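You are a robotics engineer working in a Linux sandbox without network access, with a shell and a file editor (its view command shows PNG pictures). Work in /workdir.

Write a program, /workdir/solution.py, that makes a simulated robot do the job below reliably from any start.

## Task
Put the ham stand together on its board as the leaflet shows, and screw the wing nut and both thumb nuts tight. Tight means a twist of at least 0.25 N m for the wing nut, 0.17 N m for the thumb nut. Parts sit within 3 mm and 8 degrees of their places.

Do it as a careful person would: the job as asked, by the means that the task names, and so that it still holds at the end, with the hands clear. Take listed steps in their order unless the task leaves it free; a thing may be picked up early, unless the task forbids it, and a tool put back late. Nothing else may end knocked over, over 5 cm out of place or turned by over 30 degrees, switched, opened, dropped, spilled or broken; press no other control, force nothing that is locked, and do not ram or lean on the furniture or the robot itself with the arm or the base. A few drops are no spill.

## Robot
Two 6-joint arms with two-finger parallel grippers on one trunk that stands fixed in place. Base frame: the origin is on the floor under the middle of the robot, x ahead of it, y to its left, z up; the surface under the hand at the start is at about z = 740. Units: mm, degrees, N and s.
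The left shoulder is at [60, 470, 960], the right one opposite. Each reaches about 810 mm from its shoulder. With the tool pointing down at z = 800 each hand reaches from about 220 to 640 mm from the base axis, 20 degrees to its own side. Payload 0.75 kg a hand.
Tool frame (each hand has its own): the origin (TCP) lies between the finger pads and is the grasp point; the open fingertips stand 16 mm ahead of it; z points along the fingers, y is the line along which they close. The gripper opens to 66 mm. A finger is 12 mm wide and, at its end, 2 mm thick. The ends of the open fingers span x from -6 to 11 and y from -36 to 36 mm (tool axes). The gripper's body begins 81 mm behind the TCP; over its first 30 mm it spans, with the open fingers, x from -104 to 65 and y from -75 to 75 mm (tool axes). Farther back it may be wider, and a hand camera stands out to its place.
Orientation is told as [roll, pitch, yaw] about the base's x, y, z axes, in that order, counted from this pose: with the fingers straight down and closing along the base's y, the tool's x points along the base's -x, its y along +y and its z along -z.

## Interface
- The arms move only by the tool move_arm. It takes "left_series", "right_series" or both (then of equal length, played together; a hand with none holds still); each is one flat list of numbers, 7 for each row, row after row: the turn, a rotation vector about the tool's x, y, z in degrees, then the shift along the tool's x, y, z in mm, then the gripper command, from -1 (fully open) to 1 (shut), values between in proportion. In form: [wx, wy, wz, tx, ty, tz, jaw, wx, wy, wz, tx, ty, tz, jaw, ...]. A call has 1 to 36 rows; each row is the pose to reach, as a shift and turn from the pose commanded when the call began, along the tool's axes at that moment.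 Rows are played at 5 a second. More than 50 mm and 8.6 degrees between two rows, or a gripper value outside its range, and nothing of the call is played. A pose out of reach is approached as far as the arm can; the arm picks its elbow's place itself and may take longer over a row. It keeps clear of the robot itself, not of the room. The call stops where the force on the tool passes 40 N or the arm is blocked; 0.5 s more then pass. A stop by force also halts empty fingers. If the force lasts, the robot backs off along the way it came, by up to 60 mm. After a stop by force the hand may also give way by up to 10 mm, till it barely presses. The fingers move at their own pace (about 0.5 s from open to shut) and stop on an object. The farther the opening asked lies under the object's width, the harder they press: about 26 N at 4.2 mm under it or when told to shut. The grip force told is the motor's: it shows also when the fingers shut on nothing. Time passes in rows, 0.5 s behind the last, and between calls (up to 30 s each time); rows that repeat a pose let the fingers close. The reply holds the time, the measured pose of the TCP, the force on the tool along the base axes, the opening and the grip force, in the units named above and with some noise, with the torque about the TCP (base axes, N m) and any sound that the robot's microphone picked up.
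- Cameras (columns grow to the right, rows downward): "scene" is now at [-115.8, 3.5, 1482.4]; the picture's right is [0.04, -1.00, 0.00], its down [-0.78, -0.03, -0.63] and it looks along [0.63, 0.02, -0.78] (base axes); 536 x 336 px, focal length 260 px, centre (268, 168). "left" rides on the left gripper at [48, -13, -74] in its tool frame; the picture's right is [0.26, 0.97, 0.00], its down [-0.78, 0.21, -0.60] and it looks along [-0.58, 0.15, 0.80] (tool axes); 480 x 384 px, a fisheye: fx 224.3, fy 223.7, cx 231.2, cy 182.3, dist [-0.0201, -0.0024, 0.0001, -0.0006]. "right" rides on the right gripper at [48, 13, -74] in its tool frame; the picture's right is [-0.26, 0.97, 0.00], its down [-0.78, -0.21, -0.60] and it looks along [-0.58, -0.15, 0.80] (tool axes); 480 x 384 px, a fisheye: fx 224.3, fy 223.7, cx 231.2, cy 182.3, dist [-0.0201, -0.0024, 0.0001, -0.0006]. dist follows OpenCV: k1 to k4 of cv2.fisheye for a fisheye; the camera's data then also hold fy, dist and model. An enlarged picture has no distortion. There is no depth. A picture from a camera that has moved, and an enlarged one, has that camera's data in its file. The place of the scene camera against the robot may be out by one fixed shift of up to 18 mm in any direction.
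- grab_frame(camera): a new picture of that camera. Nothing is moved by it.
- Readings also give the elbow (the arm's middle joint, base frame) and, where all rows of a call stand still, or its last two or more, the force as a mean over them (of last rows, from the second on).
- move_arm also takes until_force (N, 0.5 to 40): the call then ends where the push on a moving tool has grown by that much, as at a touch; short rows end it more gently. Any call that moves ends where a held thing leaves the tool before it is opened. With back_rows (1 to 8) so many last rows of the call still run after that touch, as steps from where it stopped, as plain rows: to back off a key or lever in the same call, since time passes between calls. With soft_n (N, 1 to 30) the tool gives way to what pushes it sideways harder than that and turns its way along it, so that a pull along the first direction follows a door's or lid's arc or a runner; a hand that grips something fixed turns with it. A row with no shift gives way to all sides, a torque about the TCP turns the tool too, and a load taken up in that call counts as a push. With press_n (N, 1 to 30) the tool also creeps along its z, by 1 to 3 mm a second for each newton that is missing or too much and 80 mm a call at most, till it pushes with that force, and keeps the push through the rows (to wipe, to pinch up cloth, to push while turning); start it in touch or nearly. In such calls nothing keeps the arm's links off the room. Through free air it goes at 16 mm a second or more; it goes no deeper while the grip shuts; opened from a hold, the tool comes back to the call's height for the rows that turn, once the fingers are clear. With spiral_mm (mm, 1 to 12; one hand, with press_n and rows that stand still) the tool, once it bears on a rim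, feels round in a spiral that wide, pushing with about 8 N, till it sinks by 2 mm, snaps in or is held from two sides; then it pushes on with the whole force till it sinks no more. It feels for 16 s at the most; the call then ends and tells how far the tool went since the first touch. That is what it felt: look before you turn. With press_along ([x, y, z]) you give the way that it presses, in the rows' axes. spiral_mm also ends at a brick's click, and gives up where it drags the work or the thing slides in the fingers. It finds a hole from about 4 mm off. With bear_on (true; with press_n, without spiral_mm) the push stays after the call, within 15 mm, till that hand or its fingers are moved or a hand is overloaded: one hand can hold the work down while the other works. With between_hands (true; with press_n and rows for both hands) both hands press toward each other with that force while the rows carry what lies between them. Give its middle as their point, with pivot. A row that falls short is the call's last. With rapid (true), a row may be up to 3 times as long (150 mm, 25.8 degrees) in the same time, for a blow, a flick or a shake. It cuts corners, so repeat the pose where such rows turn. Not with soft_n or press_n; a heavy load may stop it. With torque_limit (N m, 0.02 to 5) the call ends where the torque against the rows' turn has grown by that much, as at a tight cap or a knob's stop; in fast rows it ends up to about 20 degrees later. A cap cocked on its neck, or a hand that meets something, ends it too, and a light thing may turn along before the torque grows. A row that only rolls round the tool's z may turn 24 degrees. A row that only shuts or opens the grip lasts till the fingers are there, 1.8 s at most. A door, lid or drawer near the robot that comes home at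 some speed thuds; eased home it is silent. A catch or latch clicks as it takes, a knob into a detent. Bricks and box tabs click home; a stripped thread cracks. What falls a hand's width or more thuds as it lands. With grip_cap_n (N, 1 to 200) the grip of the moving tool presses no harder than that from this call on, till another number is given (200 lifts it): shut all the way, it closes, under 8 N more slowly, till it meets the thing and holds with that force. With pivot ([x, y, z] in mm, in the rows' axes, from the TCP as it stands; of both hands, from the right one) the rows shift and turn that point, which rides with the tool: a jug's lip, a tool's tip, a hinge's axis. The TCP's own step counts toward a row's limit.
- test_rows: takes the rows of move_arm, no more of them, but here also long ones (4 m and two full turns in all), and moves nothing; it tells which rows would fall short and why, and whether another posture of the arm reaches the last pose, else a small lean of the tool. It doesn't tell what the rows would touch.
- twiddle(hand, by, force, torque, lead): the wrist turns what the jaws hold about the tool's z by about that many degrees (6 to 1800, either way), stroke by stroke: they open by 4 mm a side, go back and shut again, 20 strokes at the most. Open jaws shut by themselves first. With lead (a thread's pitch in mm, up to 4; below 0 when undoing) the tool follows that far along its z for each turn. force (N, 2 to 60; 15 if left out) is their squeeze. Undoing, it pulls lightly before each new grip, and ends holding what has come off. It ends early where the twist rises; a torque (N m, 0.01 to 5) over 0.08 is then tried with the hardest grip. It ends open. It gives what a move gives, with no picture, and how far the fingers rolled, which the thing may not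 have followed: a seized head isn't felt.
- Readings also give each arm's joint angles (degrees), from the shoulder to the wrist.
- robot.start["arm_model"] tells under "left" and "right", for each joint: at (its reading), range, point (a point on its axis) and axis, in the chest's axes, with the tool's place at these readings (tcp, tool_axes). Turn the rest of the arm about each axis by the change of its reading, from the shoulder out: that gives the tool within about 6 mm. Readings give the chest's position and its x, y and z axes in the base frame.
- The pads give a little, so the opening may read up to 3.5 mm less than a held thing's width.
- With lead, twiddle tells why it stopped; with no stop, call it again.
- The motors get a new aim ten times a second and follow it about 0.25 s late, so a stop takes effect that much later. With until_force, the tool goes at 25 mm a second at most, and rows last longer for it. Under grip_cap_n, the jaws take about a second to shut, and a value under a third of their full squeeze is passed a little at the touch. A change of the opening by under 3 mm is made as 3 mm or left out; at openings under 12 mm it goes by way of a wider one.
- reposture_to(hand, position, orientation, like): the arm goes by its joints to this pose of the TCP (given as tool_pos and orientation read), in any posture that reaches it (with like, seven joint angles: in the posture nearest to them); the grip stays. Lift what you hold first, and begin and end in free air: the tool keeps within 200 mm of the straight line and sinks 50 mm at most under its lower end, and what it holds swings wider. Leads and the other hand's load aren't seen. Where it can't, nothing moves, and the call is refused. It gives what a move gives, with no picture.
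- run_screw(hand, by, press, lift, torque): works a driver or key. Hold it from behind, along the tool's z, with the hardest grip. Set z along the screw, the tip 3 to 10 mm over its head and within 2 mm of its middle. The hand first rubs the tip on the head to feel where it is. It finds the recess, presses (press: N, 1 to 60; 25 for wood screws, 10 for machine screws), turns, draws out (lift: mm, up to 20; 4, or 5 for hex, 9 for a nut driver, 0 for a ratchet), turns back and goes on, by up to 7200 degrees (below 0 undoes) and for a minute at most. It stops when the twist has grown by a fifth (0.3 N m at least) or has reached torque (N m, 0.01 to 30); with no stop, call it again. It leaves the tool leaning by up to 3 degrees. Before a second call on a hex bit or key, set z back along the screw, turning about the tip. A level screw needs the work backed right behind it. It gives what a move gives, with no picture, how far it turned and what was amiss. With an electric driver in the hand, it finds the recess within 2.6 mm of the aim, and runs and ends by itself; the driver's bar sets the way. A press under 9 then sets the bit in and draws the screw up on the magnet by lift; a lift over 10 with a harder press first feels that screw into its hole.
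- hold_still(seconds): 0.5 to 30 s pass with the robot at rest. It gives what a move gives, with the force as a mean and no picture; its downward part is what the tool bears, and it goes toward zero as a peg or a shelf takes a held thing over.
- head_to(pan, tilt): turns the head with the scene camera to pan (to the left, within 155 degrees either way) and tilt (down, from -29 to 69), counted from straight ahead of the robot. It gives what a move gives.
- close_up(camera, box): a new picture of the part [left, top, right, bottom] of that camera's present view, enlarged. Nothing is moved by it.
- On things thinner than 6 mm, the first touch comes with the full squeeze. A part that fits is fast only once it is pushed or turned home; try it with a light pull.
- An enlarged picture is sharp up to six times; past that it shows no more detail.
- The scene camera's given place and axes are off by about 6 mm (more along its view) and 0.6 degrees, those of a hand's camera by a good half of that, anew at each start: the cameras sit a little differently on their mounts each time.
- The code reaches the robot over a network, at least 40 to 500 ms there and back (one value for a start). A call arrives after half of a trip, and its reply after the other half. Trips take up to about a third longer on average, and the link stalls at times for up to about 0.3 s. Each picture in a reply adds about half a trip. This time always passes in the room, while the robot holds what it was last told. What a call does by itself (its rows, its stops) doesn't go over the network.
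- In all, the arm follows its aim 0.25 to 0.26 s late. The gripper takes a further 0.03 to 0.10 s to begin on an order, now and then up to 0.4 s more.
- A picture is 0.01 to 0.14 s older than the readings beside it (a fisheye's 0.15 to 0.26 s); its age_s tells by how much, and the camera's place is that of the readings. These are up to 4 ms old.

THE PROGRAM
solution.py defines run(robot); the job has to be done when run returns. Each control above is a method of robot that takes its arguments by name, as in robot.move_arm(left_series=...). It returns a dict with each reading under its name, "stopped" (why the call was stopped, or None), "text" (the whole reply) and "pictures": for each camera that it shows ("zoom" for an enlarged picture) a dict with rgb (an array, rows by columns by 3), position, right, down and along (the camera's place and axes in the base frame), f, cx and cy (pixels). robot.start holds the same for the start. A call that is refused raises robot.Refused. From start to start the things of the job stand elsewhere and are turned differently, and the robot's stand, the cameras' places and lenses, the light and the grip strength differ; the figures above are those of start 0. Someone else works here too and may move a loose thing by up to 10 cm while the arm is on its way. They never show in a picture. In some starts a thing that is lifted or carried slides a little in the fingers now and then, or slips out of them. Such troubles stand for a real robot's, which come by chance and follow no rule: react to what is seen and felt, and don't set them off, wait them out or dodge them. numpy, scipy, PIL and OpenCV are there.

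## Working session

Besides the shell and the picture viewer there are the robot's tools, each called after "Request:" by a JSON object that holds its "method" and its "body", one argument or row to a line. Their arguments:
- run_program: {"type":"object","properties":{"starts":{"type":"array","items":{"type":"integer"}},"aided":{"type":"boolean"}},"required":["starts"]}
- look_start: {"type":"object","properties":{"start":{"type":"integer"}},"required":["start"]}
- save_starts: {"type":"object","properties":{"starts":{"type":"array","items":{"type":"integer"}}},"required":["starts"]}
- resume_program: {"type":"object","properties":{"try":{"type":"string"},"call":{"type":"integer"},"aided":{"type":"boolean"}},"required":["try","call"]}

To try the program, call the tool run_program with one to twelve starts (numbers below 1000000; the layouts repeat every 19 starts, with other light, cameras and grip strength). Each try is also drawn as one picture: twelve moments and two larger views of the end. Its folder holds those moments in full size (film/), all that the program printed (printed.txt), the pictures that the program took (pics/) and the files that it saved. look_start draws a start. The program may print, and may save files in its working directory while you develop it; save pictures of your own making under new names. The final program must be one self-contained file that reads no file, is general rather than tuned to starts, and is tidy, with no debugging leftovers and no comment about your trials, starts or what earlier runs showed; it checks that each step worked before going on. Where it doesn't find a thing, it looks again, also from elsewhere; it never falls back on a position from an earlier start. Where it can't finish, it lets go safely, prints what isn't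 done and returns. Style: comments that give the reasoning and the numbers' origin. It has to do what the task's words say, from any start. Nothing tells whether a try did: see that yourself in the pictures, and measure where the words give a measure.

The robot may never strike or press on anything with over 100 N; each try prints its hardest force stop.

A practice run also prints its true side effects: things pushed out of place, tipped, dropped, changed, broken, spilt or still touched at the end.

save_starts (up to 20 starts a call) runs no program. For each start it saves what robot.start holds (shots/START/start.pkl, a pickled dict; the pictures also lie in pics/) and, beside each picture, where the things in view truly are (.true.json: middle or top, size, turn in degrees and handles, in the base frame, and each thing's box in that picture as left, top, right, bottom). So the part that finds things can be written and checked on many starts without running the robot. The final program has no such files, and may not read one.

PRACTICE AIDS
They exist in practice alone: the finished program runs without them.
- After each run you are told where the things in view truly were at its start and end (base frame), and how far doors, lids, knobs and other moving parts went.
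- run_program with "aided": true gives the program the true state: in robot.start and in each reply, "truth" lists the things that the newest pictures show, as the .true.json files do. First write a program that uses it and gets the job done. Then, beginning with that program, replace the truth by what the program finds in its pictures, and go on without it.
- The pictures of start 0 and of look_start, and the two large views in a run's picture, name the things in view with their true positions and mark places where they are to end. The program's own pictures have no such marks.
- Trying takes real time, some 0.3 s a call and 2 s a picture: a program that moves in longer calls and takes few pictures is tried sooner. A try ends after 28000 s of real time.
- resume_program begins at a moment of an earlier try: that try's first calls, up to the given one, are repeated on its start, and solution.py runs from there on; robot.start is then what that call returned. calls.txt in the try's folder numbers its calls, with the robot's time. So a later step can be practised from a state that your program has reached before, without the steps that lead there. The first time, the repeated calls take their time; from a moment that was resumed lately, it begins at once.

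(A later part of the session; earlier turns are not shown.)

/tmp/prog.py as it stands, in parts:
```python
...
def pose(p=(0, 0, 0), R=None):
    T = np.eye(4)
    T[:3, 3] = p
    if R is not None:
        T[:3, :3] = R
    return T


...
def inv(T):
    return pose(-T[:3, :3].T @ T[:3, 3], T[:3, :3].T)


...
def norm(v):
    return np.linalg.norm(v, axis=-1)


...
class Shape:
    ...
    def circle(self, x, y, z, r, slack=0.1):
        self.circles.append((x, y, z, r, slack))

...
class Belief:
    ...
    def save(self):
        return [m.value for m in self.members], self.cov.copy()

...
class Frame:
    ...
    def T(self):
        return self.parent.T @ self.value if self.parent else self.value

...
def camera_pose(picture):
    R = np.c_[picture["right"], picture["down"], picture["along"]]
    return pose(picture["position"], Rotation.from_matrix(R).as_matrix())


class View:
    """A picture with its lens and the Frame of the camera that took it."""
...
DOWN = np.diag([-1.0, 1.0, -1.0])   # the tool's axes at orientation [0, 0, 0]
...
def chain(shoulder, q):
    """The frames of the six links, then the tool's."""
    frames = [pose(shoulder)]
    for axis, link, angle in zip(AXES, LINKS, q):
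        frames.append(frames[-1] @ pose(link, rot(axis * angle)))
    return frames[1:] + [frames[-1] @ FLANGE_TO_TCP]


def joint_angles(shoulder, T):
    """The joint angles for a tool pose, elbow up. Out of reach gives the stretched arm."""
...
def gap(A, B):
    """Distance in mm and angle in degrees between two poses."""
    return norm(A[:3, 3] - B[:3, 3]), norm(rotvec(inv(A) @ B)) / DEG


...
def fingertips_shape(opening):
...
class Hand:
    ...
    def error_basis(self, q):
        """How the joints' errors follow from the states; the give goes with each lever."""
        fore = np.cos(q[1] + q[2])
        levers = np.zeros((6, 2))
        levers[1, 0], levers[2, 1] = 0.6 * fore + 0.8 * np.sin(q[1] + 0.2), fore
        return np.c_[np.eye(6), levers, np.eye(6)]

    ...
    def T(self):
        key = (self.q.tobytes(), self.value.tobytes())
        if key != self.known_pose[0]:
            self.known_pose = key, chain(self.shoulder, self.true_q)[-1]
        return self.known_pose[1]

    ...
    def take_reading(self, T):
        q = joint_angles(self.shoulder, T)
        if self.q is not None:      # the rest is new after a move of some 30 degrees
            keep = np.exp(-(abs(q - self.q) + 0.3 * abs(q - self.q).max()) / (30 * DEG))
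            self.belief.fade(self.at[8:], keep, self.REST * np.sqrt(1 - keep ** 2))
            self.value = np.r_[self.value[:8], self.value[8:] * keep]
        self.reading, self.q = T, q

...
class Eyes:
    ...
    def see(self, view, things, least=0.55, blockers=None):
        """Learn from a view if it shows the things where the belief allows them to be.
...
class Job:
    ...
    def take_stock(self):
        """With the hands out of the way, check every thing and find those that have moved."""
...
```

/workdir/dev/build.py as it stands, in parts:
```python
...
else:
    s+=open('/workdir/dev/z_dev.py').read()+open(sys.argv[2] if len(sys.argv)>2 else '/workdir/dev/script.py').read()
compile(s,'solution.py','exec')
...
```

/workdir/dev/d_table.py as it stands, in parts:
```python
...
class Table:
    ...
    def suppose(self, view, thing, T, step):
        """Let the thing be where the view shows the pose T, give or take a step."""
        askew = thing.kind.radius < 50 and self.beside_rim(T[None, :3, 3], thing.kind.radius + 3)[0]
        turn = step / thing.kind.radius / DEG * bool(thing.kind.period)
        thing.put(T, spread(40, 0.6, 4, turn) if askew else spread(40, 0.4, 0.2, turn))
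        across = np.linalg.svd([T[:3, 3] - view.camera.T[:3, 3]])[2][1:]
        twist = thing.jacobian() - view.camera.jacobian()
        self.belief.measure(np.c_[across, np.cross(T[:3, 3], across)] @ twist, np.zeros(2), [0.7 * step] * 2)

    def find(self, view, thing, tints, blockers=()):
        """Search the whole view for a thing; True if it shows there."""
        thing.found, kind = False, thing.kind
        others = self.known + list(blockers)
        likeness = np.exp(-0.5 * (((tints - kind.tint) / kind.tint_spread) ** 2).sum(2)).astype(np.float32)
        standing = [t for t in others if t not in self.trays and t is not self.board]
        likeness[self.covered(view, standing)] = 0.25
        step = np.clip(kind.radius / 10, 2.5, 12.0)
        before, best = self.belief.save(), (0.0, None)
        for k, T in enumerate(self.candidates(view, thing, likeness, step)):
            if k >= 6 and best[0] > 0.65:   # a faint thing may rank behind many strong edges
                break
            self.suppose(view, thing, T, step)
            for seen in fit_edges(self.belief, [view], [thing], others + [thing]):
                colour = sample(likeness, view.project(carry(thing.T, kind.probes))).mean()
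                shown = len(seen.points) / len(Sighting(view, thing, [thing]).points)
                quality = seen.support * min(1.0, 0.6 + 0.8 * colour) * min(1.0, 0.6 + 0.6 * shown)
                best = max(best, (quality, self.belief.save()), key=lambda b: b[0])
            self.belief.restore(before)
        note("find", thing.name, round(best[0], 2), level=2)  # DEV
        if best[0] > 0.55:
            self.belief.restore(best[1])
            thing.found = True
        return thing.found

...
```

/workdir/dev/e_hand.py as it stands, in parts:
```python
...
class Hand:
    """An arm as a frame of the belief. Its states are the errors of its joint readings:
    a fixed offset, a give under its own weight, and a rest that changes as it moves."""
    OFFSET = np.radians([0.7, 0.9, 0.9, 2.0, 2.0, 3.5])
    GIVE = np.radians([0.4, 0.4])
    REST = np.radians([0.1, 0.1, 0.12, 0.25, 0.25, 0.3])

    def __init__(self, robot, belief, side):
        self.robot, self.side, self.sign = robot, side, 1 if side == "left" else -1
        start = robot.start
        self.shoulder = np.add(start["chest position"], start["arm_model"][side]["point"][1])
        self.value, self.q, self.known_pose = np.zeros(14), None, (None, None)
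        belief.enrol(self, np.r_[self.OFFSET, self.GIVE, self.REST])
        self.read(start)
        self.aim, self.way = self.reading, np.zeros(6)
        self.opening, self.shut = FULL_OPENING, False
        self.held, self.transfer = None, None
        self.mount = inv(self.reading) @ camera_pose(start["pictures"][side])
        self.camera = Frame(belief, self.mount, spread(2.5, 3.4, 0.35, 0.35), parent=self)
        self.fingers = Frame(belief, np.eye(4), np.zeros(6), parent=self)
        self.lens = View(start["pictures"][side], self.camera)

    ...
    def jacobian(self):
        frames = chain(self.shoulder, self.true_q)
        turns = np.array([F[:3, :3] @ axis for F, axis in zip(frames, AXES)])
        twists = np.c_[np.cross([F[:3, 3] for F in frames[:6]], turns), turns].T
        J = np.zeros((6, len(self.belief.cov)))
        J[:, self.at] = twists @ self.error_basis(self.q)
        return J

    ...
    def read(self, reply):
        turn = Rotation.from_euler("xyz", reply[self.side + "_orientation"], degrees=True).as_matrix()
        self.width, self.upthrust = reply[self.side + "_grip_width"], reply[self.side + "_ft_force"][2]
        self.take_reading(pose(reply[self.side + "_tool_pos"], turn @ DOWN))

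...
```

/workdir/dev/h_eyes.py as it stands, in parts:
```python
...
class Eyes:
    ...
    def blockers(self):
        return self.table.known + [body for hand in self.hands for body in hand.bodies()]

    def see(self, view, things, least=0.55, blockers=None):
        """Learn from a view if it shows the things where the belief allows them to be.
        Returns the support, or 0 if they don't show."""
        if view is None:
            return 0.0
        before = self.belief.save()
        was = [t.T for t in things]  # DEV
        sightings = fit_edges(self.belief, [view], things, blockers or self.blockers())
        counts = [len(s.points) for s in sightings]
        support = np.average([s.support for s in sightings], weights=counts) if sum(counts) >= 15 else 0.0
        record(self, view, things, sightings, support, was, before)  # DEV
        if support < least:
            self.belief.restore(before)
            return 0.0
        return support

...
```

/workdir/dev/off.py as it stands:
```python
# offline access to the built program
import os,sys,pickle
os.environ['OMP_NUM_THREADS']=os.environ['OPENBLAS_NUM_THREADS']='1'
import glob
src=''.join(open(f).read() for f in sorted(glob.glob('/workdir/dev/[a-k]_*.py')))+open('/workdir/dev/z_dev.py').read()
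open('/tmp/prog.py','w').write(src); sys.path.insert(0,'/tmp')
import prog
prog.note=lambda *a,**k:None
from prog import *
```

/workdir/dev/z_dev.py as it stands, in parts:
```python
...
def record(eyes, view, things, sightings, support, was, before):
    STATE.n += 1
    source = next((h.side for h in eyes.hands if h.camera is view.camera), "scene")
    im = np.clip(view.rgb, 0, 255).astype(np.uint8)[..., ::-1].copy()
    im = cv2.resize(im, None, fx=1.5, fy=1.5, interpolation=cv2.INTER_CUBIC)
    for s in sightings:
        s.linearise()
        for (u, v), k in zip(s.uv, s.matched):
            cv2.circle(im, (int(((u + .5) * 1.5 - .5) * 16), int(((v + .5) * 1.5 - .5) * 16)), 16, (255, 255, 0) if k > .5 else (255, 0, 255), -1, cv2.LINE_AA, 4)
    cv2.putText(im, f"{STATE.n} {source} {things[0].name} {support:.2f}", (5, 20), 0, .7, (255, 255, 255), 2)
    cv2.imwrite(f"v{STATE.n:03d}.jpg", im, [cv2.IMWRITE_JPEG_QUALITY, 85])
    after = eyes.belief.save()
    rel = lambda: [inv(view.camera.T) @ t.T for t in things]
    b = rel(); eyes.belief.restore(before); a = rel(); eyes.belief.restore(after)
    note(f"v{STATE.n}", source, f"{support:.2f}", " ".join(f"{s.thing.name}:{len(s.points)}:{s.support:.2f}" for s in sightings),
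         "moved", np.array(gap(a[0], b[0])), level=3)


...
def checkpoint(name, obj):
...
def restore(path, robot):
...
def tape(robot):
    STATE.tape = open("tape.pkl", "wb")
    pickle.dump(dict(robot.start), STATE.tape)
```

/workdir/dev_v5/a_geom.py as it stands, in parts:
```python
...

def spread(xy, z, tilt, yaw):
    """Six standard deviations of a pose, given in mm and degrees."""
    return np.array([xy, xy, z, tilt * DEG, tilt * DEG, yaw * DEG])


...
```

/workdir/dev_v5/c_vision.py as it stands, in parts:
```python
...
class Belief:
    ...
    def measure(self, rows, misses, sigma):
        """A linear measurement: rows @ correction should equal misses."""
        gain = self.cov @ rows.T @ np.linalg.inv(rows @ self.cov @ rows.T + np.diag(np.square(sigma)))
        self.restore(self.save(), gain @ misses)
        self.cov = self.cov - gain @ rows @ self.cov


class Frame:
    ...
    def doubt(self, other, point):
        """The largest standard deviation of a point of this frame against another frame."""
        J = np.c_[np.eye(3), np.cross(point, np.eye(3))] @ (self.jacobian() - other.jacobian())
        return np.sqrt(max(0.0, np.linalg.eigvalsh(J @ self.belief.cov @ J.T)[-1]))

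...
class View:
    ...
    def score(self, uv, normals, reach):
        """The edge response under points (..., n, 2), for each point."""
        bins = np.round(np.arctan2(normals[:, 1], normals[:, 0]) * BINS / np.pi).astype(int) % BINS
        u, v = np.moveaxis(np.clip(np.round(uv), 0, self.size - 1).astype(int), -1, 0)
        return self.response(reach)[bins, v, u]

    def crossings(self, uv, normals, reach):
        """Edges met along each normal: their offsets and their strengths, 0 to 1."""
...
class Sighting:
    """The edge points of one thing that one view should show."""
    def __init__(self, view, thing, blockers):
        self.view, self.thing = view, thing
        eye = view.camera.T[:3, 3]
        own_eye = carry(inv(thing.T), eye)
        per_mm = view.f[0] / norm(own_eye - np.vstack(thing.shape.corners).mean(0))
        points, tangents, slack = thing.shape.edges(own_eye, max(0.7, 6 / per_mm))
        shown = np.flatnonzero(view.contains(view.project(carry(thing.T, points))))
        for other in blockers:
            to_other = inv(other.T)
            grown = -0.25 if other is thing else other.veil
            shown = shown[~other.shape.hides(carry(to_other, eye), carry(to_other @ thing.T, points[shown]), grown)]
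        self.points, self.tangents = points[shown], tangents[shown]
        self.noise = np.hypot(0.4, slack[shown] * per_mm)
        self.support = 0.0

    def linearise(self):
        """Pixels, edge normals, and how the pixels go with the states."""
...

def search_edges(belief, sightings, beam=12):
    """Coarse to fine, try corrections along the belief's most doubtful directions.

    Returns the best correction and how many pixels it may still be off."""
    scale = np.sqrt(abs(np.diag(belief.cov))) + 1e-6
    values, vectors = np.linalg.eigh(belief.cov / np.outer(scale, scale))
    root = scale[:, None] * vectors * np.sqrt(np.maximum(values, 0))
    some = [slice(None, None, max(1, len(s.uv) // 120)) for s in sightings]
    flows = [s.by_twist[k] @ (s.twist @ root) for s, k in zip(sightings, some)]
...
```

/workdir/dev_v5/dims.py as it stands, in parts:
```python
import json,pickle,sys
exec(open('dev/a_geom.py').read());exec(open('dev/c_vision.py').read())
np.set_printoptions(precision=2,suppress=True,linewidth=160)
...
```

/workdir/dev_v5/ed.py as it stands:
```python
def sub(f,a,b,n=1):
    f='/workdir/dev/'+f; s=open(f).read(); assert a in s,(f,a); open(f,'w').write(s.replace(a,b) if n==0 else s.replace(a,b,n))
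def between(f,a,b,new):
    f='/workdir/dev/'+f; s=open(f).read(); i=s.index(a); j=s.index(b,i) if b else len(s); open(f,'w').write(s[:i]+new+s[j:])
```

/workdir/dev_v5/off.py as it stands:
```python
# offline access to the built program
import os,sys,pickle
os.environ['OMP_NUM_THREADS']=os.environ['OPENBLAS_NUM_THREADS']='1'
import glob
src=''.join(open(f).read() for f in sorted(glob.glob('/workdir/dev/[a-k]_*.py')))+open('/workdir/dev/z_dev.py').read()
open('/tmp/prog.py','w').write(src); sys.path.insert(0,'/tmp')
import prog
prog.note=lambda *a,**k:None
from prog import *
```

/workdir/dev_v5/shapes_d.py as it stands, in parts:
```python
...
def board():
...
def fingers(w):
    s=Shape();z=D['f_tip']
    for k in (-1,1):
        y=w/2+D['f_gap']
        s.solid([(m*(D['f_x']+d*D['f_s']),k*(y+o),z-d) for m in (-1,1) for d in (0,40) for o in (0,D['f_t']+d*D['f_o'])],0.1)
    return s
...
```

View /tmp/m.jpg

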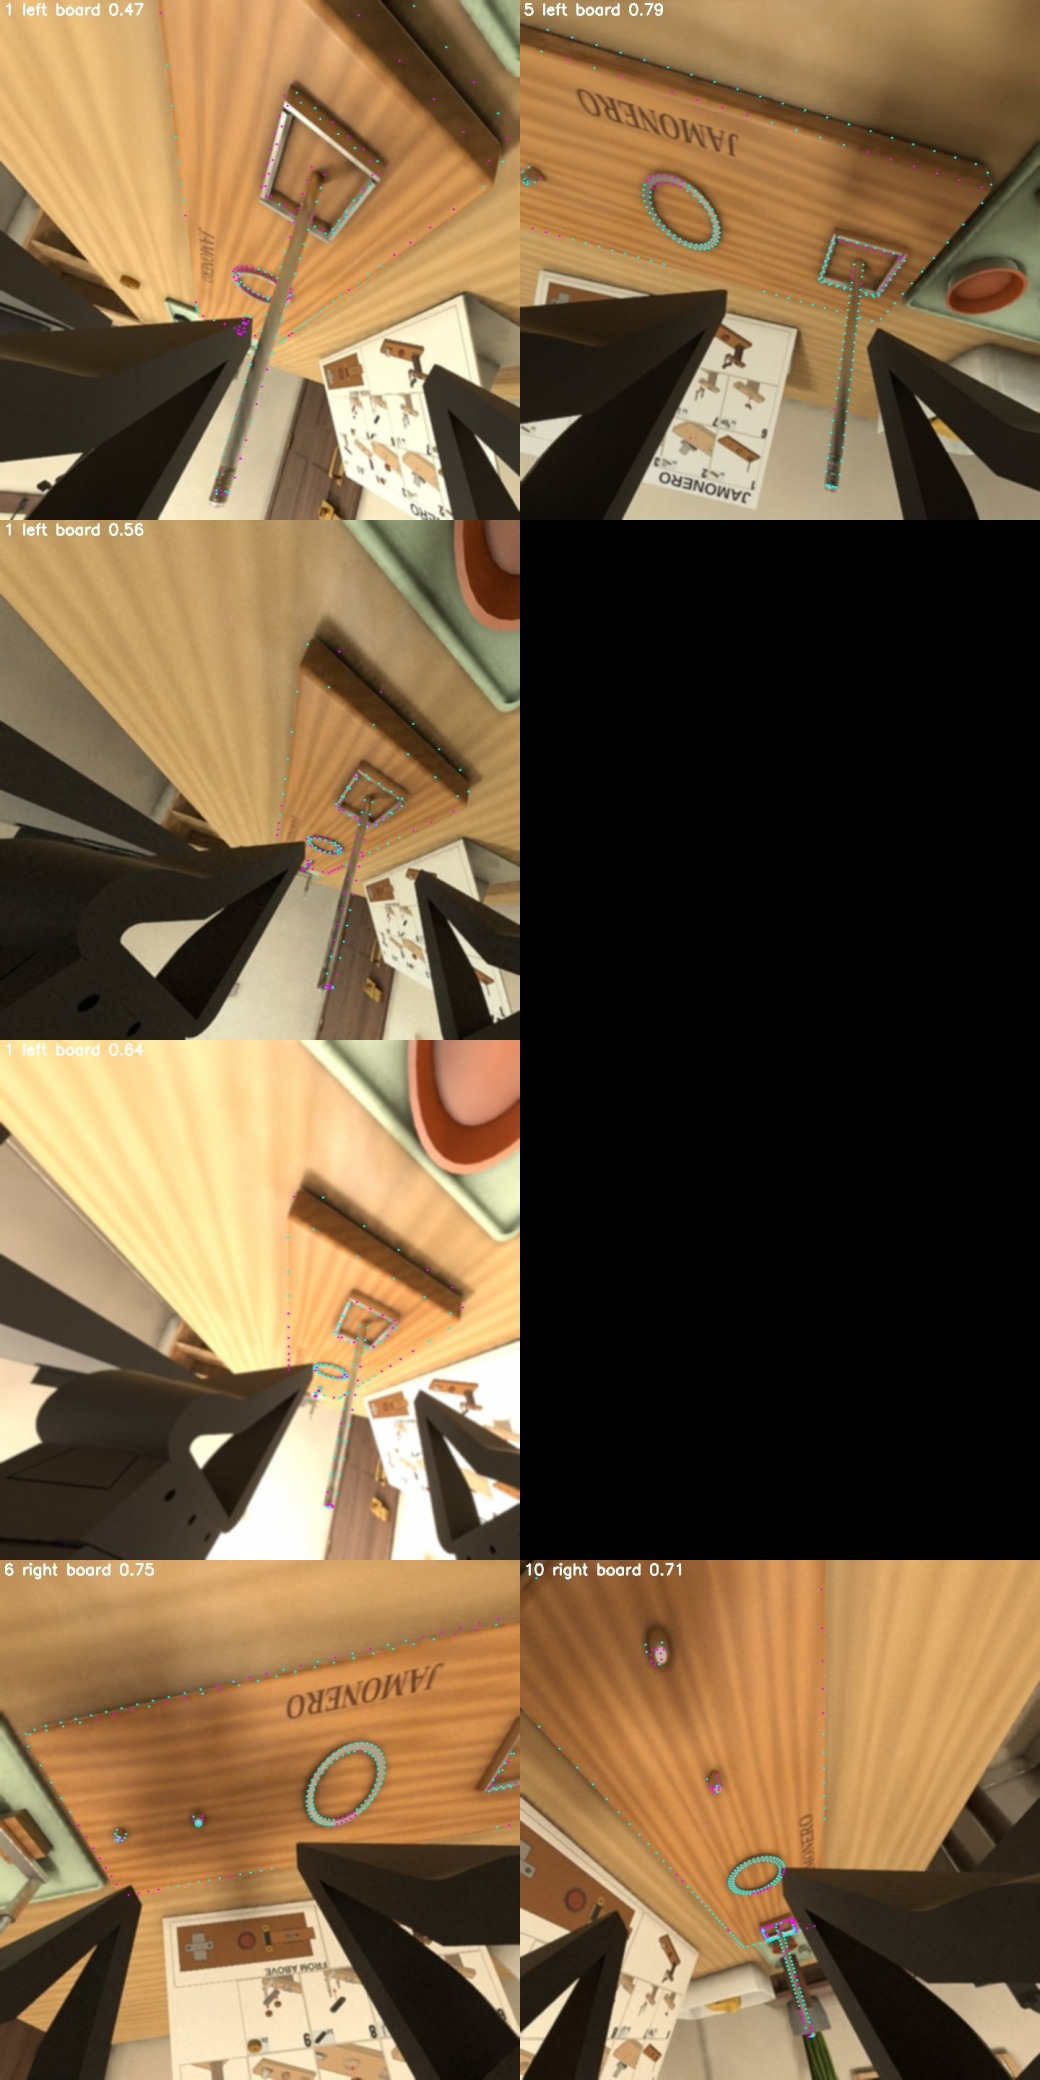

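```bash
cd /workdir/dev; cat > t21.py <<'EOF'
# replay tapes: belief after the survey + list of hand pictures
from off import *
import time
def load(path):
    f=open(path,'rb'); start=pickle.load(f); calls=[]
    while True:
        try: calls.append(pickle.load(f))
        except EOFError: break
    for n,kw,r in calls:
        for p in r['pictures'].values(): p['rgb']=cv2.imdecode(p['rgb'],1)
    return start,calls
class Mock:
    class Refused(Exception): pass
    def __init__(s,start,calls): s.start,s.calls,s.k=start,calls,0
    def __getattr__(s,name):
        if name.startswith('__'): raise AttributeError(name)
        def call(**kw):
            while s.calls[s.k][0]!=name: s.k+=1
            s.k+=1; return s.calls[s.k-1][2]
        return call
if __name__=='__main__':
  prog.record=lambda *a:None
  for s in sys.argv[1:]:
    start,calls=load(f'/workdir/runs/031_start{s}/tape.pkl')
    m=Mock(start,calls); job=Job(m); job.park=lambda h:None
    job.take_stock(); del job.park
    pics=[(kw['camera'],r['pictures']['zoom'],kw['box']) for n,kw,r in calls[m.k:] if n=='close_up' and kw['camera']!='scene']
    widths=[]
    w={'left':66,'right':66}
    for n,kw,r in calls[m.k:]:
        if 'left_grip_width' in r: w={k:r[k+'_grip_width'] for k in w}
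        if n=='close_up' and kw['camera']!='scene': widths.append(w[kw['camera']])
    job.robot=job.eyes.robot=None
    for h in job.hands: h.robot=None
    os.makedirs('/tmp/tp',exist_ok=True); os.chdir('/tmp/tp')
    checkpoint(f't{s}',(job,pics,widths)); print(s,len(pics),job.table.board.T[:3,3])
EOF
time python3 t21.py 43 51 48 47 59
```

```text
43 20 [508.64  88.2  739.91]
51 20 [479.4  -57.45 739.99]
48 20 [459.38  -6.44 740.  ]
47 20 [530.31 -12.07 739.98]
59 20 [535.48 -13.18 739.99]
real	1m15.152s
user	1m14.413s
sys	0m0.744s
```

```bash
cd /workdir/dev; cat > t22.py <<'EOF'
# single-view fits from the survey's prior against a reference made from all views
from off import *
import time
prog.record=lambda *a:None
def setup(s):
    job,pics,widths=restore(f'/tmp/tp/ck_t{s}.pkl',None)
    H={h.side:h for h in job.hands}
    out=[]
    for (side,p,box),w in zip(pics,widths):
        out.append((H[side],View(p,H[side].camera),camera_pose(p),w))
    return job,out
def at(h,C,w):
    h.take_reading(C@inv(h.mount)); h.width=w
def isfinger(k): return k<10 and k%5 in (1,2,3)
if __name__=='__main__':
  for s in sys.argv[1:]:
    job,V=setup(s); B=job.belief; board=job.table.board
    prior=B.save(); qs=[(h.reading,h.q) for h in job.hands]
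    def reset():
        B.restore(prior)
        for h,(r,q) in zip(job.hands,qs): h.reading,h.q=r,q
    for k,(h,v,C,w) in enumerate(V):
        if isfinger(k):
            at(h,C,w); h.fingers.shape,h.fingers.name=fingertips_shape(w),'f'
            job.eyes.see(v,[h.fingers],0.7,[h.fingers])
    prior=B.save(); qs=[(h.reading,h.q) for h in job.hands]
    ks=[k for k in range(len(V)) if not isfinger(k)]
    single={}
    for k in ks:
        reset(); h,v,C,w=V[k]; at(h,C,w); t=time.time()
        sup=job.eyes.see(v,[board],0.0); single[k]=sup,inv(board.T)@h.camera.T,time.time()-t
    reset(); ref={}
    for k in sorted(ks,key=lambda k:-single[k][0])*2:
        h,v,C,w=V[k]; at(h,C,w); sup=job.eyes.see(v,[board],0.6); ref[k]=sup,inv(board.T)@h.camera.T
    print(s,' '.join(f"{k}:{single[k][0]:.2f}/{ref[k][0]:.2f}:{gap(single[k][1],ref[k][1])[0]:.0f}" for k in ks),'t',round(np.mean([single[k][2] for k in ks]),2))
    print('   ',[ (np.degrees(h.value[:8])).round(1) for h in job.hands], board.T[:3,3])
EOF
time python3 t22.py 43 51 48 47 59
```

```text
43 0:0.94/0.93:0 4:0.90/0.90:1 5:0.96/0.96:2 9:0.60/0.82:3 10:0.74/0.82:6 11:0.89/0.91:2 12:0.86/0.86:1 13:0.90/0.90:2 14:0.90/0.91:1 15:0.72/0.83:10 16:0.88/0.87:1 17:0.87/0.87:0 18:0.86/0.87:2 19:0.77/0.77:4 t 0.23
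    [array([ 0.1, -0.3,  0.1,  1.6,  0.1, -0.2,  0. ,  0. ]), array([ 0.2, -0.1, -0. ,  1.1, -2.1,  5.7, -0. , -0. ])] [510.5   98.47 739.9 ]
51 0:0.53/0.00:7 4:0.79/0.63:4 5:0.91/0.93:2 9:0.85/0.91:1 10:0.70/0.68:5 11:0.63/0.67:7 12:0.79/0.79:2 13:0.74/0.91:6 14:0.86/0.88:1 15:0.70/0.81:7 16:0.74/0.83:8 17:0.67/0.85:4 18:0.87/0.93:2 19:0.79/0.90:3 t 0.19
    [array([ 1.2, -0.9, -0.5, -3.2, -1.9, -2.8,  0.5,  0.2]), array([-0.5, -0.7,  0.4,  0.9, -3.8,  1. ,  0.1,  0.2])] [475.99 -49.55 739.97]
48 0:0.75/0.61:5 4:0.86/0.86:1 5:0.83/0.91:4 9:0.68/0.84:11 10:0.81/0.83:1 11:0.64/0.83:5 12:0.80/0.81:3 13:0.90/0.73:4 14:0.81/0.84:3 15:0.73/0.80:9 16:0.64/0.90:14 17:0.80/0.87:6 18:0.91/0.93:5 19:0.78/0.84:11 t 0.19
    [array([-1.5, -1.1,  0.8,  3. , -2.4,  1.2,  0.1,  0.2]), array([-2. , -0.3, -0.3,  6. ,  0.8, -1.7, -0.1,  0.1])] [456.03 -18.35 740.14]
47 0:0.61/0.77:5 4:0.63/0.88:3 5:0.86/0.86:3 9:0.80/0.87:2 10:0.71/0.85:9 11:0.73/0.82:1 12:0.85/0.86:6 13:0.88/0.93:3 14:0.84/0.89:3 15:0.74/0.00:2 16:0.90/0.91:2 17:0.86/0.87:3 18:0.92/0.93:3 19:0.76/0.83:4 t 0.18
    [array([ 0.2,  0. , -0. ,  1.2,  1.7, -1.6, -0. , -0. ]), array([-0.1, -0.2, -0. ,  2.1, -0.7,  1. , -0. , -0. ])] [513.47 -15.23 739.95]
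59 0:0.63/0.66:2 4:0.87/0.87:0 5:0.88/0.89:1 9:0.62/0.88:2 10:0.62/0.74:5 11:0.73/0.74:1 12:0.78/0.79:2 13:0.79/0.83:0 14:0.84/0.88:0 15:0.63/0.78:3 16:0.58/0.87:10 17:0.80/0.86:5 18:0.62/0.89:7 19:0.67/0.76:6 t 0.19
    [array([-0.7, -0.2,  0. ,  3. , -0. , -0.6,  0.2, -0.1]), array([ 1.1,  0.2, -0.3, -1.7, -1.5, -1.8, -0.1, -0.1])] [519.69 -19.82 739.84]
real	0m21.886s
user	0m21.062s
sys	0m0.807s
```

```bash
cd /workdir/dev; cp c_vision.py /tmp/c_vision_old.py; python3 - <<'EOF'
from ed import *
between('c_vision.py','def search_edges',None,'''def search_edges(belief, sightings, share, beam=40):
    """Coarse to fine, try corrections along the belief's most doubtful directions, out to this share
    of its doubt. Returns the few best that differ, and by how many pixels the belief may be off."""
    scale = np.sqrt(abs(np.diag(belief.cov))) + 1e-6
    values, vectors = np.linalg.eigh(belief.cov / np.outer(scale, scale))
    root = share * scale[:, None] * vectors * np.sqrt(np.maximum(values, 0))
    some = [slice(None, None, max(1, len(s.uv) // 120)) for s in sightings]
    flows = [s.by_twist[k] @ (s.twist @ root) for s, k in zip(sightings, some)]
    stack = np.concatenate(flows).reshape(-1, len(root))
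    _, size, modes = np.linalg.svd(stack, full_matrices=False)
    size = size[:6] / np.sqrt(len(stack) / 2)       # pixels per standard deviation
    count = max(1, int((size > 1.0).sum()))
    size, modes = size[:count], modes[:count]
    flows = [(f @ modes.T).astype(np.float32) for f in flows]

    def axes(reach, limit):
        steps = [np.arange(-n, n + 1) for n in np.minimum(np.round(3.3 * size / (1.5 * reach)), limit)]
        return [s * 1.5 * reach / px for s, px in zip(steps, size)]

    reach = 2
    while np.prod([len(a) for a in axes(reach, 99)]) > 8000:
        reach *= 2
    tried = np.array(list(itertools.product(*axes(reach, 99))), np.float32)
    while True:
        total = sum(s.view.score(s.uv[k] + np.tensordot(tried, f, (1, 2)), s.normals[k], reach).sum(1)
                    for s, k, f in zip(sightings, some, flows))
        merit = total / (len(stack) / 2) - 0.003 * (tried ** 2).sum(1)
        tried = tried[np.argsort(-merit)[:beam]]
        if reach == 1:
            break
        reach //= 2
        around = np.array(list(itertools.product(*axes(reach, 1))), np.float32)
        tried = np.unique((tried[:, None] + around).reshape(-1, count).round(4), axis=0)
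    chosen = []
    for trial in tried:
        if len(chosen) < 3 and all(norm((trial - other) * size) > 3 for other in chosen):
            chosen.append(trial)
    return [root @ modes.T @ trial for trial in chosen], size[0]


def draw_to_edges(belief, prior, change, sight):
    """From a first guess at the prior's correction, draw the edge points to the picture's
    edges, ever more choosily. Returns the correction, the doubt that is left and the sightings."""
    eye = np.eye(len(change))
    for k, blur in enumerate((4, 3, 2.2, 1.6, 1.2, 0.9, 0.6, 0.5, 0.5)):
        belief.restore(prior, change)
        if k in (0, 4):
            sightings = sight()
        information, pull = 0 * eye, 0 * change
        for s in sightings:
            s.linearise()
            width = np.hypot(s.noise, blur)[:, None]
            offset, strength = s.view.crossings(s.uv, s.normals, int(min(14, 3 * width.max())))
            match = strength * np.exp(-0.5 * (offset / width) ** 2)
            total = match.sum(1) + 1e-9
            miss = (match * offset).sum(1) / total
            # Neighbouring points share their errors, so many count no more than 40.
            weight = total / (total + 0.3) / width[:, 0] ** 2 * min(1.0, 40 / len(miss))
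            rows = np.einsum("ni,nij->nj", s.normals, s.by_twist)
            information += s.twist.T @ (rows.T * weight) @ rows @ s.twist
            pull += s.twist.T @ (rows.T @ (weight * miss))
            s.matched = np.minimum(1.0, 1.5 * match.max(1))
        posterior = np.linalg.solve(eye + prior[1] @ information, prior[1])
        change = posterior @ (pull + information @ change)
    return change, (posterior + posterior.T) / 2, sightings


def support_of(sightings):
    """The share of their edge points at which the picture shows an edge."""
    matched = np.concatenate([s.matched for s in sightings] + [[]])
    return matched.mean() if len(matched) >= 15 else 0.0


def fit_edges(belief, view, things, blockers):
    """Update the belief from a view, and return the sightings. Edges that run side by side can
    hold a fit one edge off, so while the doubt is large the search is repeated about the best."""
    def sight():
        found = [s for s in (Sighting(view, t, blockers) for t in things) if len(s.points) >= 8]
        for s in found:
            s.linearise()
        return found

    prior = belief.save()
    merit, best = -np.inf, (np.zeros(len(prior[1])), prior[1], [])
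    for share in SHARES:
        about = best[0]
        belief.restore(prior, about)
        sightings = sight()
        guesses, pixels = search_edges(belief, sightings, share) if sightings else ([], 0)
        for guess in guesses:
            fit = draw_to_edges(belief, prior, about + guess, sight)
            if support_of(fit[2]) > merit + 0.01:
                merit, best = support_of(fit[2]), fit
        if pixels < 6 or merit > 0.9:
            break
    belief.restore(prior, best[0])
    belief.cov = best[1]
    return best[2]
SHARES=(1.0,0.4,0.15)
''')
sub('c_vision.py','''        self.support = 0.0
''','''        self.matched = np.zeros(len(shown))
''')
sub('h_eyes.py','''        sightings = fit_edges(self.belief, [view], things, blockers or self.blockers())
        counts = [len(s.points) for s in sightings]
        support = np.average([s.support for s in sightings], weights=counts) if sum(counts) >= 15 else 0.0
''','''        sightings = fit_edges(self.belief, view, things, blockers or self.blockers())
        support = support_of(sightings)
''')
sub('d_table.py','fit_edges(self.belief, [view], [thing]','fit_edges(self.belief, view, [thing]')
sub('d_table.py','seen.support *','seen.matched.mean() *')
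sub('z_dev.py','{s.support:.2f}','{s.matched.mean():.2f}')
EOF
time python3 t22.py 43 51 48 47 59
```

```text
43 0:0.94/0.93:0 4:0.90/0.90:1 5:0.96/0.96:2 9:0.76/0.83:1 10:0.77/0.82:7 11:0.91/0.91:0 12:0.86/0.86:1 13:0.90/0.90:2 14:0.90/0.90:1 15:0.84/0.83:1 16:0.88/0.87:1 17:0.87/0.87:0 18:0.86/0.87:2 19:0.79/0.80:3 t 0.38
    [array([ 0.1, -0.2,  0.1,  1.6,  0.1, -0.2,  0. ,  0. ]), array([ 0.2, -0. , -0. ,  1.1, -2.1,  5.7, -0.1, -0. ])] [510.63  98.55 739.89]
51 0:0.70/0.82:2 4:0.89/0.89:2 5:0.91/0.93:2 9:0.85/0.93:1 10:0.78/0.82:11 11:0.78/0.87:2 12:0.79/0.82:5 13:0.92/0.94:4 14:0.86/0.87:3 15:0.85/0.00:3 16:0.82/0.77:4 17:0.85/0.90:1 18:0.87/0.91:2 19:0.79/0.89:3 t 0.39
    [array([ 1.5, -0. , -0.5, -3.6, -1.4, -3.7, -0.1, -0. ]), array([-0.4, -0.4,  0.2,  0.9, -3.6,  0.3,  0. ,  0. ])] [474.7  -47.82 740.06]
48 0:0.75/0.66:3 4:0.86/0.86:1 5:0.86/0.91:3 9:0.70/0.84:12 10:0.81/0.83:2 11:0.82/0.85:2 12:0.80/0.82:3 13:0.90/0.83:2 14:0.82/0.85:3 15:0.75/0.80:7 16:0.66/0.90:12 17:0.80/0.87:6 18:0.91/0.93:5 19:0.78/0.85:11 t 0.36
    [array([-1.5, -0.8,  0.5,  3. , -2.5,  1.4,  0. ,  0.1]), array([-2.2, -0.3, -0.3,  6. ,  0.8, -1.7, -0.1,  0.1])] [457.89 -19.88 740.13]
47 0:0.61/0.77:5 4:0.89/0.89:1 5:0.86/0.87:3 9:0.80/0.87:2 10:0.73/0.85:10 11:0.80/0.82:0 12:0.85/0.85:7 13:0.88/0.93:3 14:0.84/0.89:3 15:0.78/0.79:1 16:0.90/0.91:2 17:0.86/0.87:3 18:0.92/0.93:4 19:0.76/0.83:4 t 0.37
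    [array([ 0.2,  0. , -0. ,  1.2,  1.7, -1.6, -0.1,  0. ]), array([-0.1, -0.2,  0.1,  2.1, -0.8,  1.1, -0.2,  0. ])] [513.23 -15.29 739.99]
59 0:0.63/0.66:2 4:0.87/0.87:0 5:0.89/0.89:0 9:0.64/0.88:2 10:0.65/0.75:7 11:0.73/0.74:1 12:0.78/0.79:2 13:0.79/0.83:0 14:0.84/0.88:0 15:0.76/0.77:1 16:0.87/0.87:1 17:0.80/0.86:5 18:0.89/0.89:2 19:0.69/0.77:7 t 0.41
    [array([-0.7, -0.3,  0. ,  3. ,  0. , -0.6,  0.2, -0.1]), array([ 1.1,  0.2, -0.3, -1.7, -1.5, -1.8, -0. , -0.1])] [519.49 -19.68 739.85]
real	0m41.988s
user	0m40.984s
sys	0m0.992s
```

```bash
cd /workdir/dev; cat > t23.py <<'EOF'
from off import *
rows=[]
for d in sorted(glob.glob('/workdir/runs/02[39]_start*')):
    cks=sorted(glob.glob(d+'/ck_*.pkl'),key=os.path.getmtime)
    if not cks: continue
    try: job=restore(cks[-1],None)
    except Exception as e: print(d,e); continue
    for h in job.hands:
        sd=np.degrees(np.sqrt(np.diag(job.belief.cov)[h.at[:8]]))
        print(d[-11:],os.path.basename(cks[-1])[3:-4].ljust(5),h.side[0],np.degrees(h.value[:8]).round(1),sd.round(1)); rows.append(np.degrees(h.value[:8]))
print(np.sqrt((np.array(rows)**2).mean(0)))
EOF
python3 t23.py
```

```text
023_start38 s9a   l [-2.1  0.7  0.   4.2 -1.6 -0.2 -0.5 -0.2] [0.1 0.2 0.2 0.1 0.1 0.1 0.1 0.2]
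023_start38 s9a   r [-1.2  0.4 -0.1  1.9  1.3  2.4 -0.1  0.3] [0.1 0.2 0.2 0.1 0.1 0.2 0.2 0.2]
023_start39 s10a  l [ 1.2 -0.1 -0.1 -1.9  1.9  2.1  0.2  0. ] [0.1 0.1 0.2 0.1 0.1 0.1 0.1 0.2]
023_start39 s10a  r [-0.1 -0.3 -0.1  1.1 -0.6  5.2  0.2  0.4] [0.1 0.3 0.3 0.1 0.1 0.2 0.2 0.2]
023_start40 s5    l [-0.7 -0.  -0.1  3.  -0.1 -0.9  0.   0.1] [0.1 0.3 0.3 0.1 0.1 0.2 0.2 0.3]
023_start40 s5    r [ 1.2  0.3 -0.2 -2.1 -1.5 -1.6 -0.2 -0.1] [0.1 0.4 0.4 0.2 0.2 0.2 0.3 0.3]
023_start42 s6    l [-1.   0.3 -0.3  3.2  0.7  0.6 -0.1  0.1] [0.1 0.2 0.2 0.1 0.1 0.2 0.2 0.2]
023_start42 s6    r [ 0.4  0.3 -1.  -0.8  1.5  2.5  0.1 -0.1] [0.1 0.4 0.4 0.2 0.2 0.2 0.3 0.3]
023_start45 s9a   l [ 0.2  0.5 -0.4 -1.3  0.1 -0.2 -0.1 -0.1] [0.1 0.2 0.2 0.1 0.1 0.1 0.1 0.2]
023_start45 s9a   r [ 0.1  0.8  0.  -1.4  0.1 -4.8 -0.6  0.3] [0.1 0.3 0.3 0.1 0.2 0.2 0.2 0.3]
023_start50 s5    l [-1.   0.3 -0.4  2.  -0.6  1.4 -0.1 -0.2] [0.1 0.2 0.2 0.1 0.1 0.2 0.2 0.2]
023_start50 s5    r [-0.4 -0.2 -0.1  0.   1.2 -2.5  0.2  0. ] [0.1 0.4 0.4 0.2 0.2 0.3 0.3 0.3]
023_start51 s3    l [ 1.5 -0.1 -0.8 -3.8 -1.4 -3.5  0.1  0.1] [0.1 0.3 0.3 0.2 0.2 0.2 0.2 0.3]
023_start51 s3    r [-0.6  0.5  1.   1.  -4.4  0.3 -1.   0.1] [0.1 0.2 0.3 0.2 0.2 0.2 0.2 0.3]
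023_start52 s3    l [-1.9 -0.5  0.6  3.2 -1.6 -2.1  0.   0.1] [0.1 0.4 0.4 0.1 0.2 0.2 0.3 0.3]
023_start52 s3    r [-0.  -0.3  0.5 -1.6  2.  -0.1  0.1 -0. ] [0.1 0.2 0.2 0.1 0.1 0.2 0.2 0.3]
029_start41 s5    l [ 0.9  0.2 -0.3 -2.9  0.9  1.3 -0.1 -0.2] [0.1 0.3 0.3 0.1 0.1 0.2 0.2 0.2]
029_start41 s5    r [-0.9 -0.7  0.6  2.2  0.4 -0.1  0.1  0.1] [0.1 0.3 0.4 0.2 0.2 0.2 0.3 0.3]
029_start43 s3    l [-0.  -0.1 -0.6  1.2 -0.4  0.2  0.2 -0.1] [0.1 0.3 0.4 0.2 0.2 0.2 0.3 0.3]
029_start43 s3    r [-0.6 -0.1  0.1  1.3 -2.1  5.2 -0.  -0.1] [0.1 0.3 0.3 0.2 0.2 0.2 0.2 0.3]
029_start44 s6    l [-0.4  0.5 -0.5  2.2  0.8 -2.4 -0.2  0.2] [0.1 0.2 0.2 0.1 0.1 0.2 0.2 0.2]
029_start44 s6    r [ 0.7 -0.1 -0.1 -0.7 -1.2  0.9 -0.  -0.1] [0.1 0.4 0.4 0.2 0.2 0.3 0.3 0.3]
029_start46 s10   l [-0.   0.3 -0.3 -1.7 -0.8  2.3  0.  -0.1] [0.1 0.2 0.2 0.1 0.1 0.1 0.1 0.2]
029_start46 s10   r [ 0.2  0.5  0.1 -1.9  0.7  3.1 -0.5  0.3] [0.1 0.2 0.3 0.1 0.1 0.2 0.2 0.2]
029_start47 s9a   l [ 0.2  0.3 -0.2  1.2  1.5 -1.8 -0.1  0.3] [0.1 0.2 0.2 0.1 0.1 0.1 0.1 0.2]
029_start47 s9a   r [-0.3  0.8 -0.2  2.3 -0.9  0.6 -0.6  0.2] [0.1 0.2 0.3 0.1 0.2 0.2 0.2 0.2]
029_start48 s5    l [-1.6  0.2 -0.3  3.1 -2.4  1.6 -0.1 -0. ] [0.1 0.3 0.3 0.1 0.1 0.2 0.2 0.2]
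029_start48 s5    r [-2.5 -0.4  0.2  6.   0.4 -1.9 -0.1  0. ] [0.1 0.4 0.4 0.2 0.2 0.3 0.3 0.3]
029_start59 s5    l [-0.7 -0.2 -0.1  3.1 -0.1 -0.7  0.2  0. ] [0.1 0.3 0.3 0.1 0.1 0.2 0.2 0.2]
029_start59 s5    r [ 1.1  0.  -0.3 -1.9 -1.3 -1.6  0.  -0.1] [0.1 0.4 0.4 0.2 0.2 0.2 0.3 0.3]
029_start69 s10   l [-1.1  0.9 -1.1  1.9 -0.8  1.3 -0.2  0.3] [0.1 0.1 0.2 0.1 0.1 0.1 0.1 0.2]
029_start69 s10   r [-0.5  0.1  0.2  0.1  0.9 -2.6  0.1 -0.1] [0.1 0.2 0.2 0.1 0.1 0.2 0.2 0.2]
[1.02 0.42 0.44 2.39 1.42 2.28 0.29 0.17]
```

```bash
cd /workdir/dev; cat > t24.py <<'EOF'
from off import *
O=[];E=[]
P=[(330,130,1000),(450,300,780),(400,0,780),(450,200,1000),(350,450,780),(550,300,800)]
for d in sorted(glob.glob('/workdir/runs/02[39]_start*')):
    cks=sorted(glob.glob(d+'/ck_*.pkl'),key=os.path.getmtime)
    if not cks: continue
    job=restore(cks[-1],None)
    for h in job.hands:
        e=[]
        for p in P:
            T=pose((p[0],p[1]*h.sign,p[2]),DOWN); q=joint_angles(h.shoulder,T)
            U=chain(h.shoulder,q+h.error_basis(q)[:,:8]@h.value[:8])[-1]; e.append(U[:3,3]-T[:3,3])
        E.append(e); O.append(np.degrees(h.value[:6]))
        print(d[-2:],h.side[0],np.round(e).astype(int).tolist(),round(gap(U,T)[1],1))
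print(np.sqrt((np.array(E)**2).mean(0)))
O=np.array(O); C=O.T@O/len(O); s=np.sqrt(np.diag(C)); print(C/np.outer(s,s))
EOF
python3 t24.py | tail -32
```

```text
51 l [[4, -7, 4], [10, -3, 3], [7, -6, 4], [6, -5, 4], [11, 0, 3], [10, -1, 4]] 7.7
51 r [[8, 8, -2], [10, 2, 0], [10, 9, 3], [10, 5, -1], [8, -1, -2], [11, 1, 1]] 4.3
52 l [[-1, -4, 0], [0, -7, 1], [-5, -8, 1], [0, -6, 0], [2, -4, 1], [0, -8, 1]] 3.4
52 r [[-1, -11, 0], [-7, -8, 1], [0, -10, 1], [-4, -10, 0], [-9, -4, 0], [-7, -8, 1]] 2.7
41 l [[-3, -1, 2], [0, -1, 1], [-1, 0, 2], [-2, -2, 2], [0, -1, 1], [-1, -1, 2]] 2.8
41 r [[-3, -3, 1], [-3, -3, 2], [0, -3, 2], [-3, -2, 2], [-4, -1, 1], [-3, -3, 2]] 2.7
43 l [[6, -1, 3], [6, 0, 2], [5, -1, 2], [5, 1, 3], [6, 2, 2], [6, 2, 2]] 1.6
43 r [[4, 6, 1], [7, 2, 1], [6, 5, 1], [6, 4, 1], [7, 0, 1], [8, 1, 1]] 6.9
44 l [[3, 4, 0], [0, 3, 0], [2, 4, 0], [1, 5, 0], [-1, 2, 0], [0, 4, 0]] 2.3
44 r [[1, 6, 2], [4, 6, 2], [-1, 8, 3], [2, 6, 2], [6, 3, 1], [4, 6, 2]] 1.7
46 l [[-2, -7, -1], [2, -6, -1], [-3, -6, -2], [0, -8, -1], [4, -4, -1], [2, -7, -1]] 2.3
46 r [[1, -6, -3], [-3, -5, -2], [1, -6, -1], [0, -6, -2], [-5, -3, -2], [-3, -5, -1]] 2.9
47 l [[1, 8, -2], [-4, 6, -2], [1, 8, -2], [-1, 8, -2], [-5, 4, -1], [-4, 7, -2]] 2.5
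47 r [[-2, 6, -1], [2, 4, -1], [-1, 5, 1], [0, 6, -1], [3, 2, -1], [2, 5, 0]] 3.0
48 l [[5, -9, 1], [7, -9, 0], [0, -12, 1], [6, -8, 1], [10, -4, 0], [8, -9, 1]] 6.1
48 r [[-2, -1, 4], [1, -3, 4], [4, -3, 5], [-2, -1, 4], [-1, -2, 2], [1, -4, 5]] 6.3
59 l [[5, 3, 1], [2, 2, 0], [3, 2, 0], [3, 4, 0], [1, 2, 1], [2, 3, 0]] 3.0
59 r [[2, 6, 2], [5, 6, 1], [-1, 8, 1], [3, 6, 2], [7, 3, 1], [5, 6, 1]] 4.3
69 l [[3, -6, -1], [5, -6, -2], [-1, -6, -2], [4, -6, -2], [8, -3, -1], [4, -6, -2]] 3.8
69 r [[1, -5, -2], [-3, -5, -2], [1, -7, -3], [0, -5, -3], [-5, -3, -2], [-3, -6, -3]] 2.3
[[2.99 5.45 1.9 ]
 [4.34 4.7  1.51]
 [3.14 6.24 2.06]
 [3.49 5.17 1.89]
 [5.37 2.51 1.23]
 [4.41 5.05 1.8 ]]
[[ 1.   -0.07 -0.19 -0.91  0.21 -0.04]
 [-0.07  1.   -0.42  0.03 -0.19  0.03]
 [-0.19 -0.42  1.    0.1  -0.14 -0.1 ]
 [-0.91  0.03  0.1   1.   -0.19  0.03]
 [ 0.21 -0.19 -0.14 -0.19  1.   -0.08]
 [-0.04  0.03 -0.1   0.03 -0.08  1.  ]]
```

```bash
cd /workdir/dev; python3 - <<'EOF'
from ed import *
sub('e_hand.py','OFFSET = np.radians([0.7, 0.9, 0.9, 2.0, 2.0, 3.5])','OFFSET = np.radians([1.5, 0.8, 0.8, 3.2, 2.2, 3.0])')
sub('e_hand.py','''        self.read(start)
        self.aim, self.way''','''        self.read(start)
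        # The errors turn the tool by degrees, but shift the fingertips by some millimetres only.
        belief.measure(motion_of(self.T[:3, 3]) @ self.jacobian(), np.zeros(3), (7, 7, 4))
        self.aim, self.way''')
sub('a_geom.py','''def spread(''','''def motion_of(point):
    """Takes a small motion in the base frame to the shift of this point."""
    return np.c_[np.eye(3), np.cross(point, np.eye(3))]


def spread(''')
sub('c_vision.py','J = np.c_[np.eye(3), np.cross(point, np.eye(3))] @ (','J = motion_of(point) @ (')
sub('d_table.py','np.c_[across, np.cross(T[:3, 3], across)] @ twist','across @ motion_of(T[:3, 3]) @ twist')
EOF
python3 t21.py 43 51 48 & python3 t21.py 47 59; wait; time python3 t22.py 43 51 48 47 59
```

```text
47 20 [533.8 -24.9 740. ]
59 20 [532.74 -19.   739.97]
43 20 [518.4   82.52 739.91]
51 20 [463.56 -55.14 739.99]
48 20 [463.61  -3.02 739.99]
43 0:0.93/0.92:0 4:0.90/0.90:1 5:0.96/0.96:2 9:0.74/0.84:1 10:0.76/0.82:8 11:0.89/0.91:2 12:0.85/0.86:1 13:0.90/0.90:1 14:0.90/0.90:4 15:0.83/0.83:1 16:0.87/0.88:2 17:0.87/0.87:0 18:0.65/0.87:1 19:0.71/0.79:3 t 0.39
    [array([ 0.1, -0.2,  0.1,  1.6,  0.1, -0.2, -0. ,  0. ]), array([ 0.2, -0.1,  0. ,  1.1, -2.1,  5.7, -0. ,  0. ])] [510.71  98.09 739.89]
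51 0:0.66/0.82:1 4:0.90/0.89:1 5:0.90/0.94:4 9:0.82/0.91:6 10:0.81/0.82:0 11:0.86/0.86:0 12:0.81/0.82:2 13:0.95/0.95:2 14:0.88/0.87:1 15:0.81/0.81:3 16:0.82/0.83:4 17:0.81/0.85:10 18:0.91/0.93:4 19:0.84/0.90:7 t 0.39
    [array([ 1.5, -0.1, -0.4, -3.7, -1.4, -3.6, -0.1,  0. ]), array([-0.3, -0.7,  0.7,  1. , -4.1,  0.6, -0. ,  0.2])] [474.07 -47.22 740.  ]
48 0:0.77/0.76:1 4:0.87/0.85:2 5:0.89/0.90:2 9:0.80/0.84:0 10:0.81/0.82:2 11:0.82/0.86:1 12:0.81/0.81:3 13:0.91/0.90:0 14:0.83/0.84:3 15:0.74/0.78:5 16:0.85/0.89:4 17:0.80/0.87:5 18:0.93/0.93:5 19:0.79/0.84:11 t 0.35
    [array([-1.4, -0.2, -0.1,  3. , -2.4,  1.7, -0. ,  0. ]), array([-2.6, -0.2, -0.4,  6. ,  0.8, -1.9, -0.1,  0.1])] [460.59 -21.81 740.2 ]
47 0:0.65/0.76:5 4:0.90/0.89:1 5:0.85/0.86:4 9:0.80/0.87:1 10:0.75/0.85:11 11:0.74/0.82:2 12:0.81/0.85:7 13:0.90/0.92:2 14:0.81/0.89:4 15:0.77/0.00:2 16:0.89/0.91:1 17:0.86/0.86:3 18:0.85/0.94:4 19:0.66/0.83:3 t 0.38
    [array([ 0.1,  0.2, -0.2,  1.2,  1.7, -1.7, -0.1, -0.1]), array([-0.2, -0.3,  0.1,  2.1, -0.7,  1. , -0. ,  0. ])] [513.68 -16.39 739.95]
59 0:0.64/0.66:3 4:0.87/0.87:0 5:0.91/0.89:0 9:0.73/0.87:1 10:0.66/0.74:7 11:0.72/0.74:1 12:0.78/0.69:2 13:0.82/0.83:1 14:0.85/0.88:1 15:0.80/0.78:1 16:0.88/0.87:1 17:0.81/0.83:2 18:0.89/0.90:2 19:0.72/0.76:3 t 0.35
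    [array([-0.8, -0.2,  0. ,  3. ,  0. , -0.6,  0.2, -0.1]), array([ 1.1,  0.1, -0.1, -1.8, -1.6, -1.7, -0. , -0. ])] [518.91 -20.49 739.83]
real	0m42.161s
user	0m40.916s
sys	0m1.240s
```

```bash
cd /workdir/dev; cat > t25.py <<'EOF'
from t22 import *
import importlib
ims=[]
def show(v,ss,name):
    im=np.clip(v.rgb,0,255).astype(np.uint8)[...,::-1].copy(); im=cv2.resize(im,None,fx=1.5,fy=1.5,interpolation=cv2.INTER_CUBIC)
    for s in ss:
        s.linearise()
        for (u,w),k in zip(s.uv,s.matched): cv2.circle(im,(int(((u+.5)*1.5-.5)*16),int(((w+.5)*1.5-.5)*16)),20,(255,255,0) if k>.5 else (255,0,255),-1,cv2.LINE_AA,4)
    cv2.putText(im,f'{name} {support_of(ss):.2f}',(5,20),0,.7,(255,255,255),2); ims.append(im)
for a in sys.argv[1:]:
    s,k=a.split(':'); k=int(k)
    job,V=setup(s); B=job.belief; board=job.table.board
    for j,(h,v,C,w) in enumerate(V):
        if isfinger(j):
            at(h,C,w); h.fingers.shape,h.fingers.name=fingertips_shape(w),'f'; job.eyes.see(v,[h.fingers],0.7,[h.fingers])
    h,v,C,w=V[k]; at(h,C,w)
    o=prog.draw_to_edges
    def d(*a):
        r=o(*a); print(round(support_of(r[2]),2),end=' '); return r
    prog.draw_to_edges=d
    show(v,fit_edges(B,v,[board],job.eyes.blockers()),a); prog.draw_to_edges=o; print()
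cv2.imwrite('/tmp/m.jpg',np.hstack(ims))
EOF
python3 t25.py 43:18 47:19
```

```text
0.65 0.64 0.52 0.53 
0.65 0.66 0.65 0.64 0.63 0.66 0.64 0.63 0.66 
```

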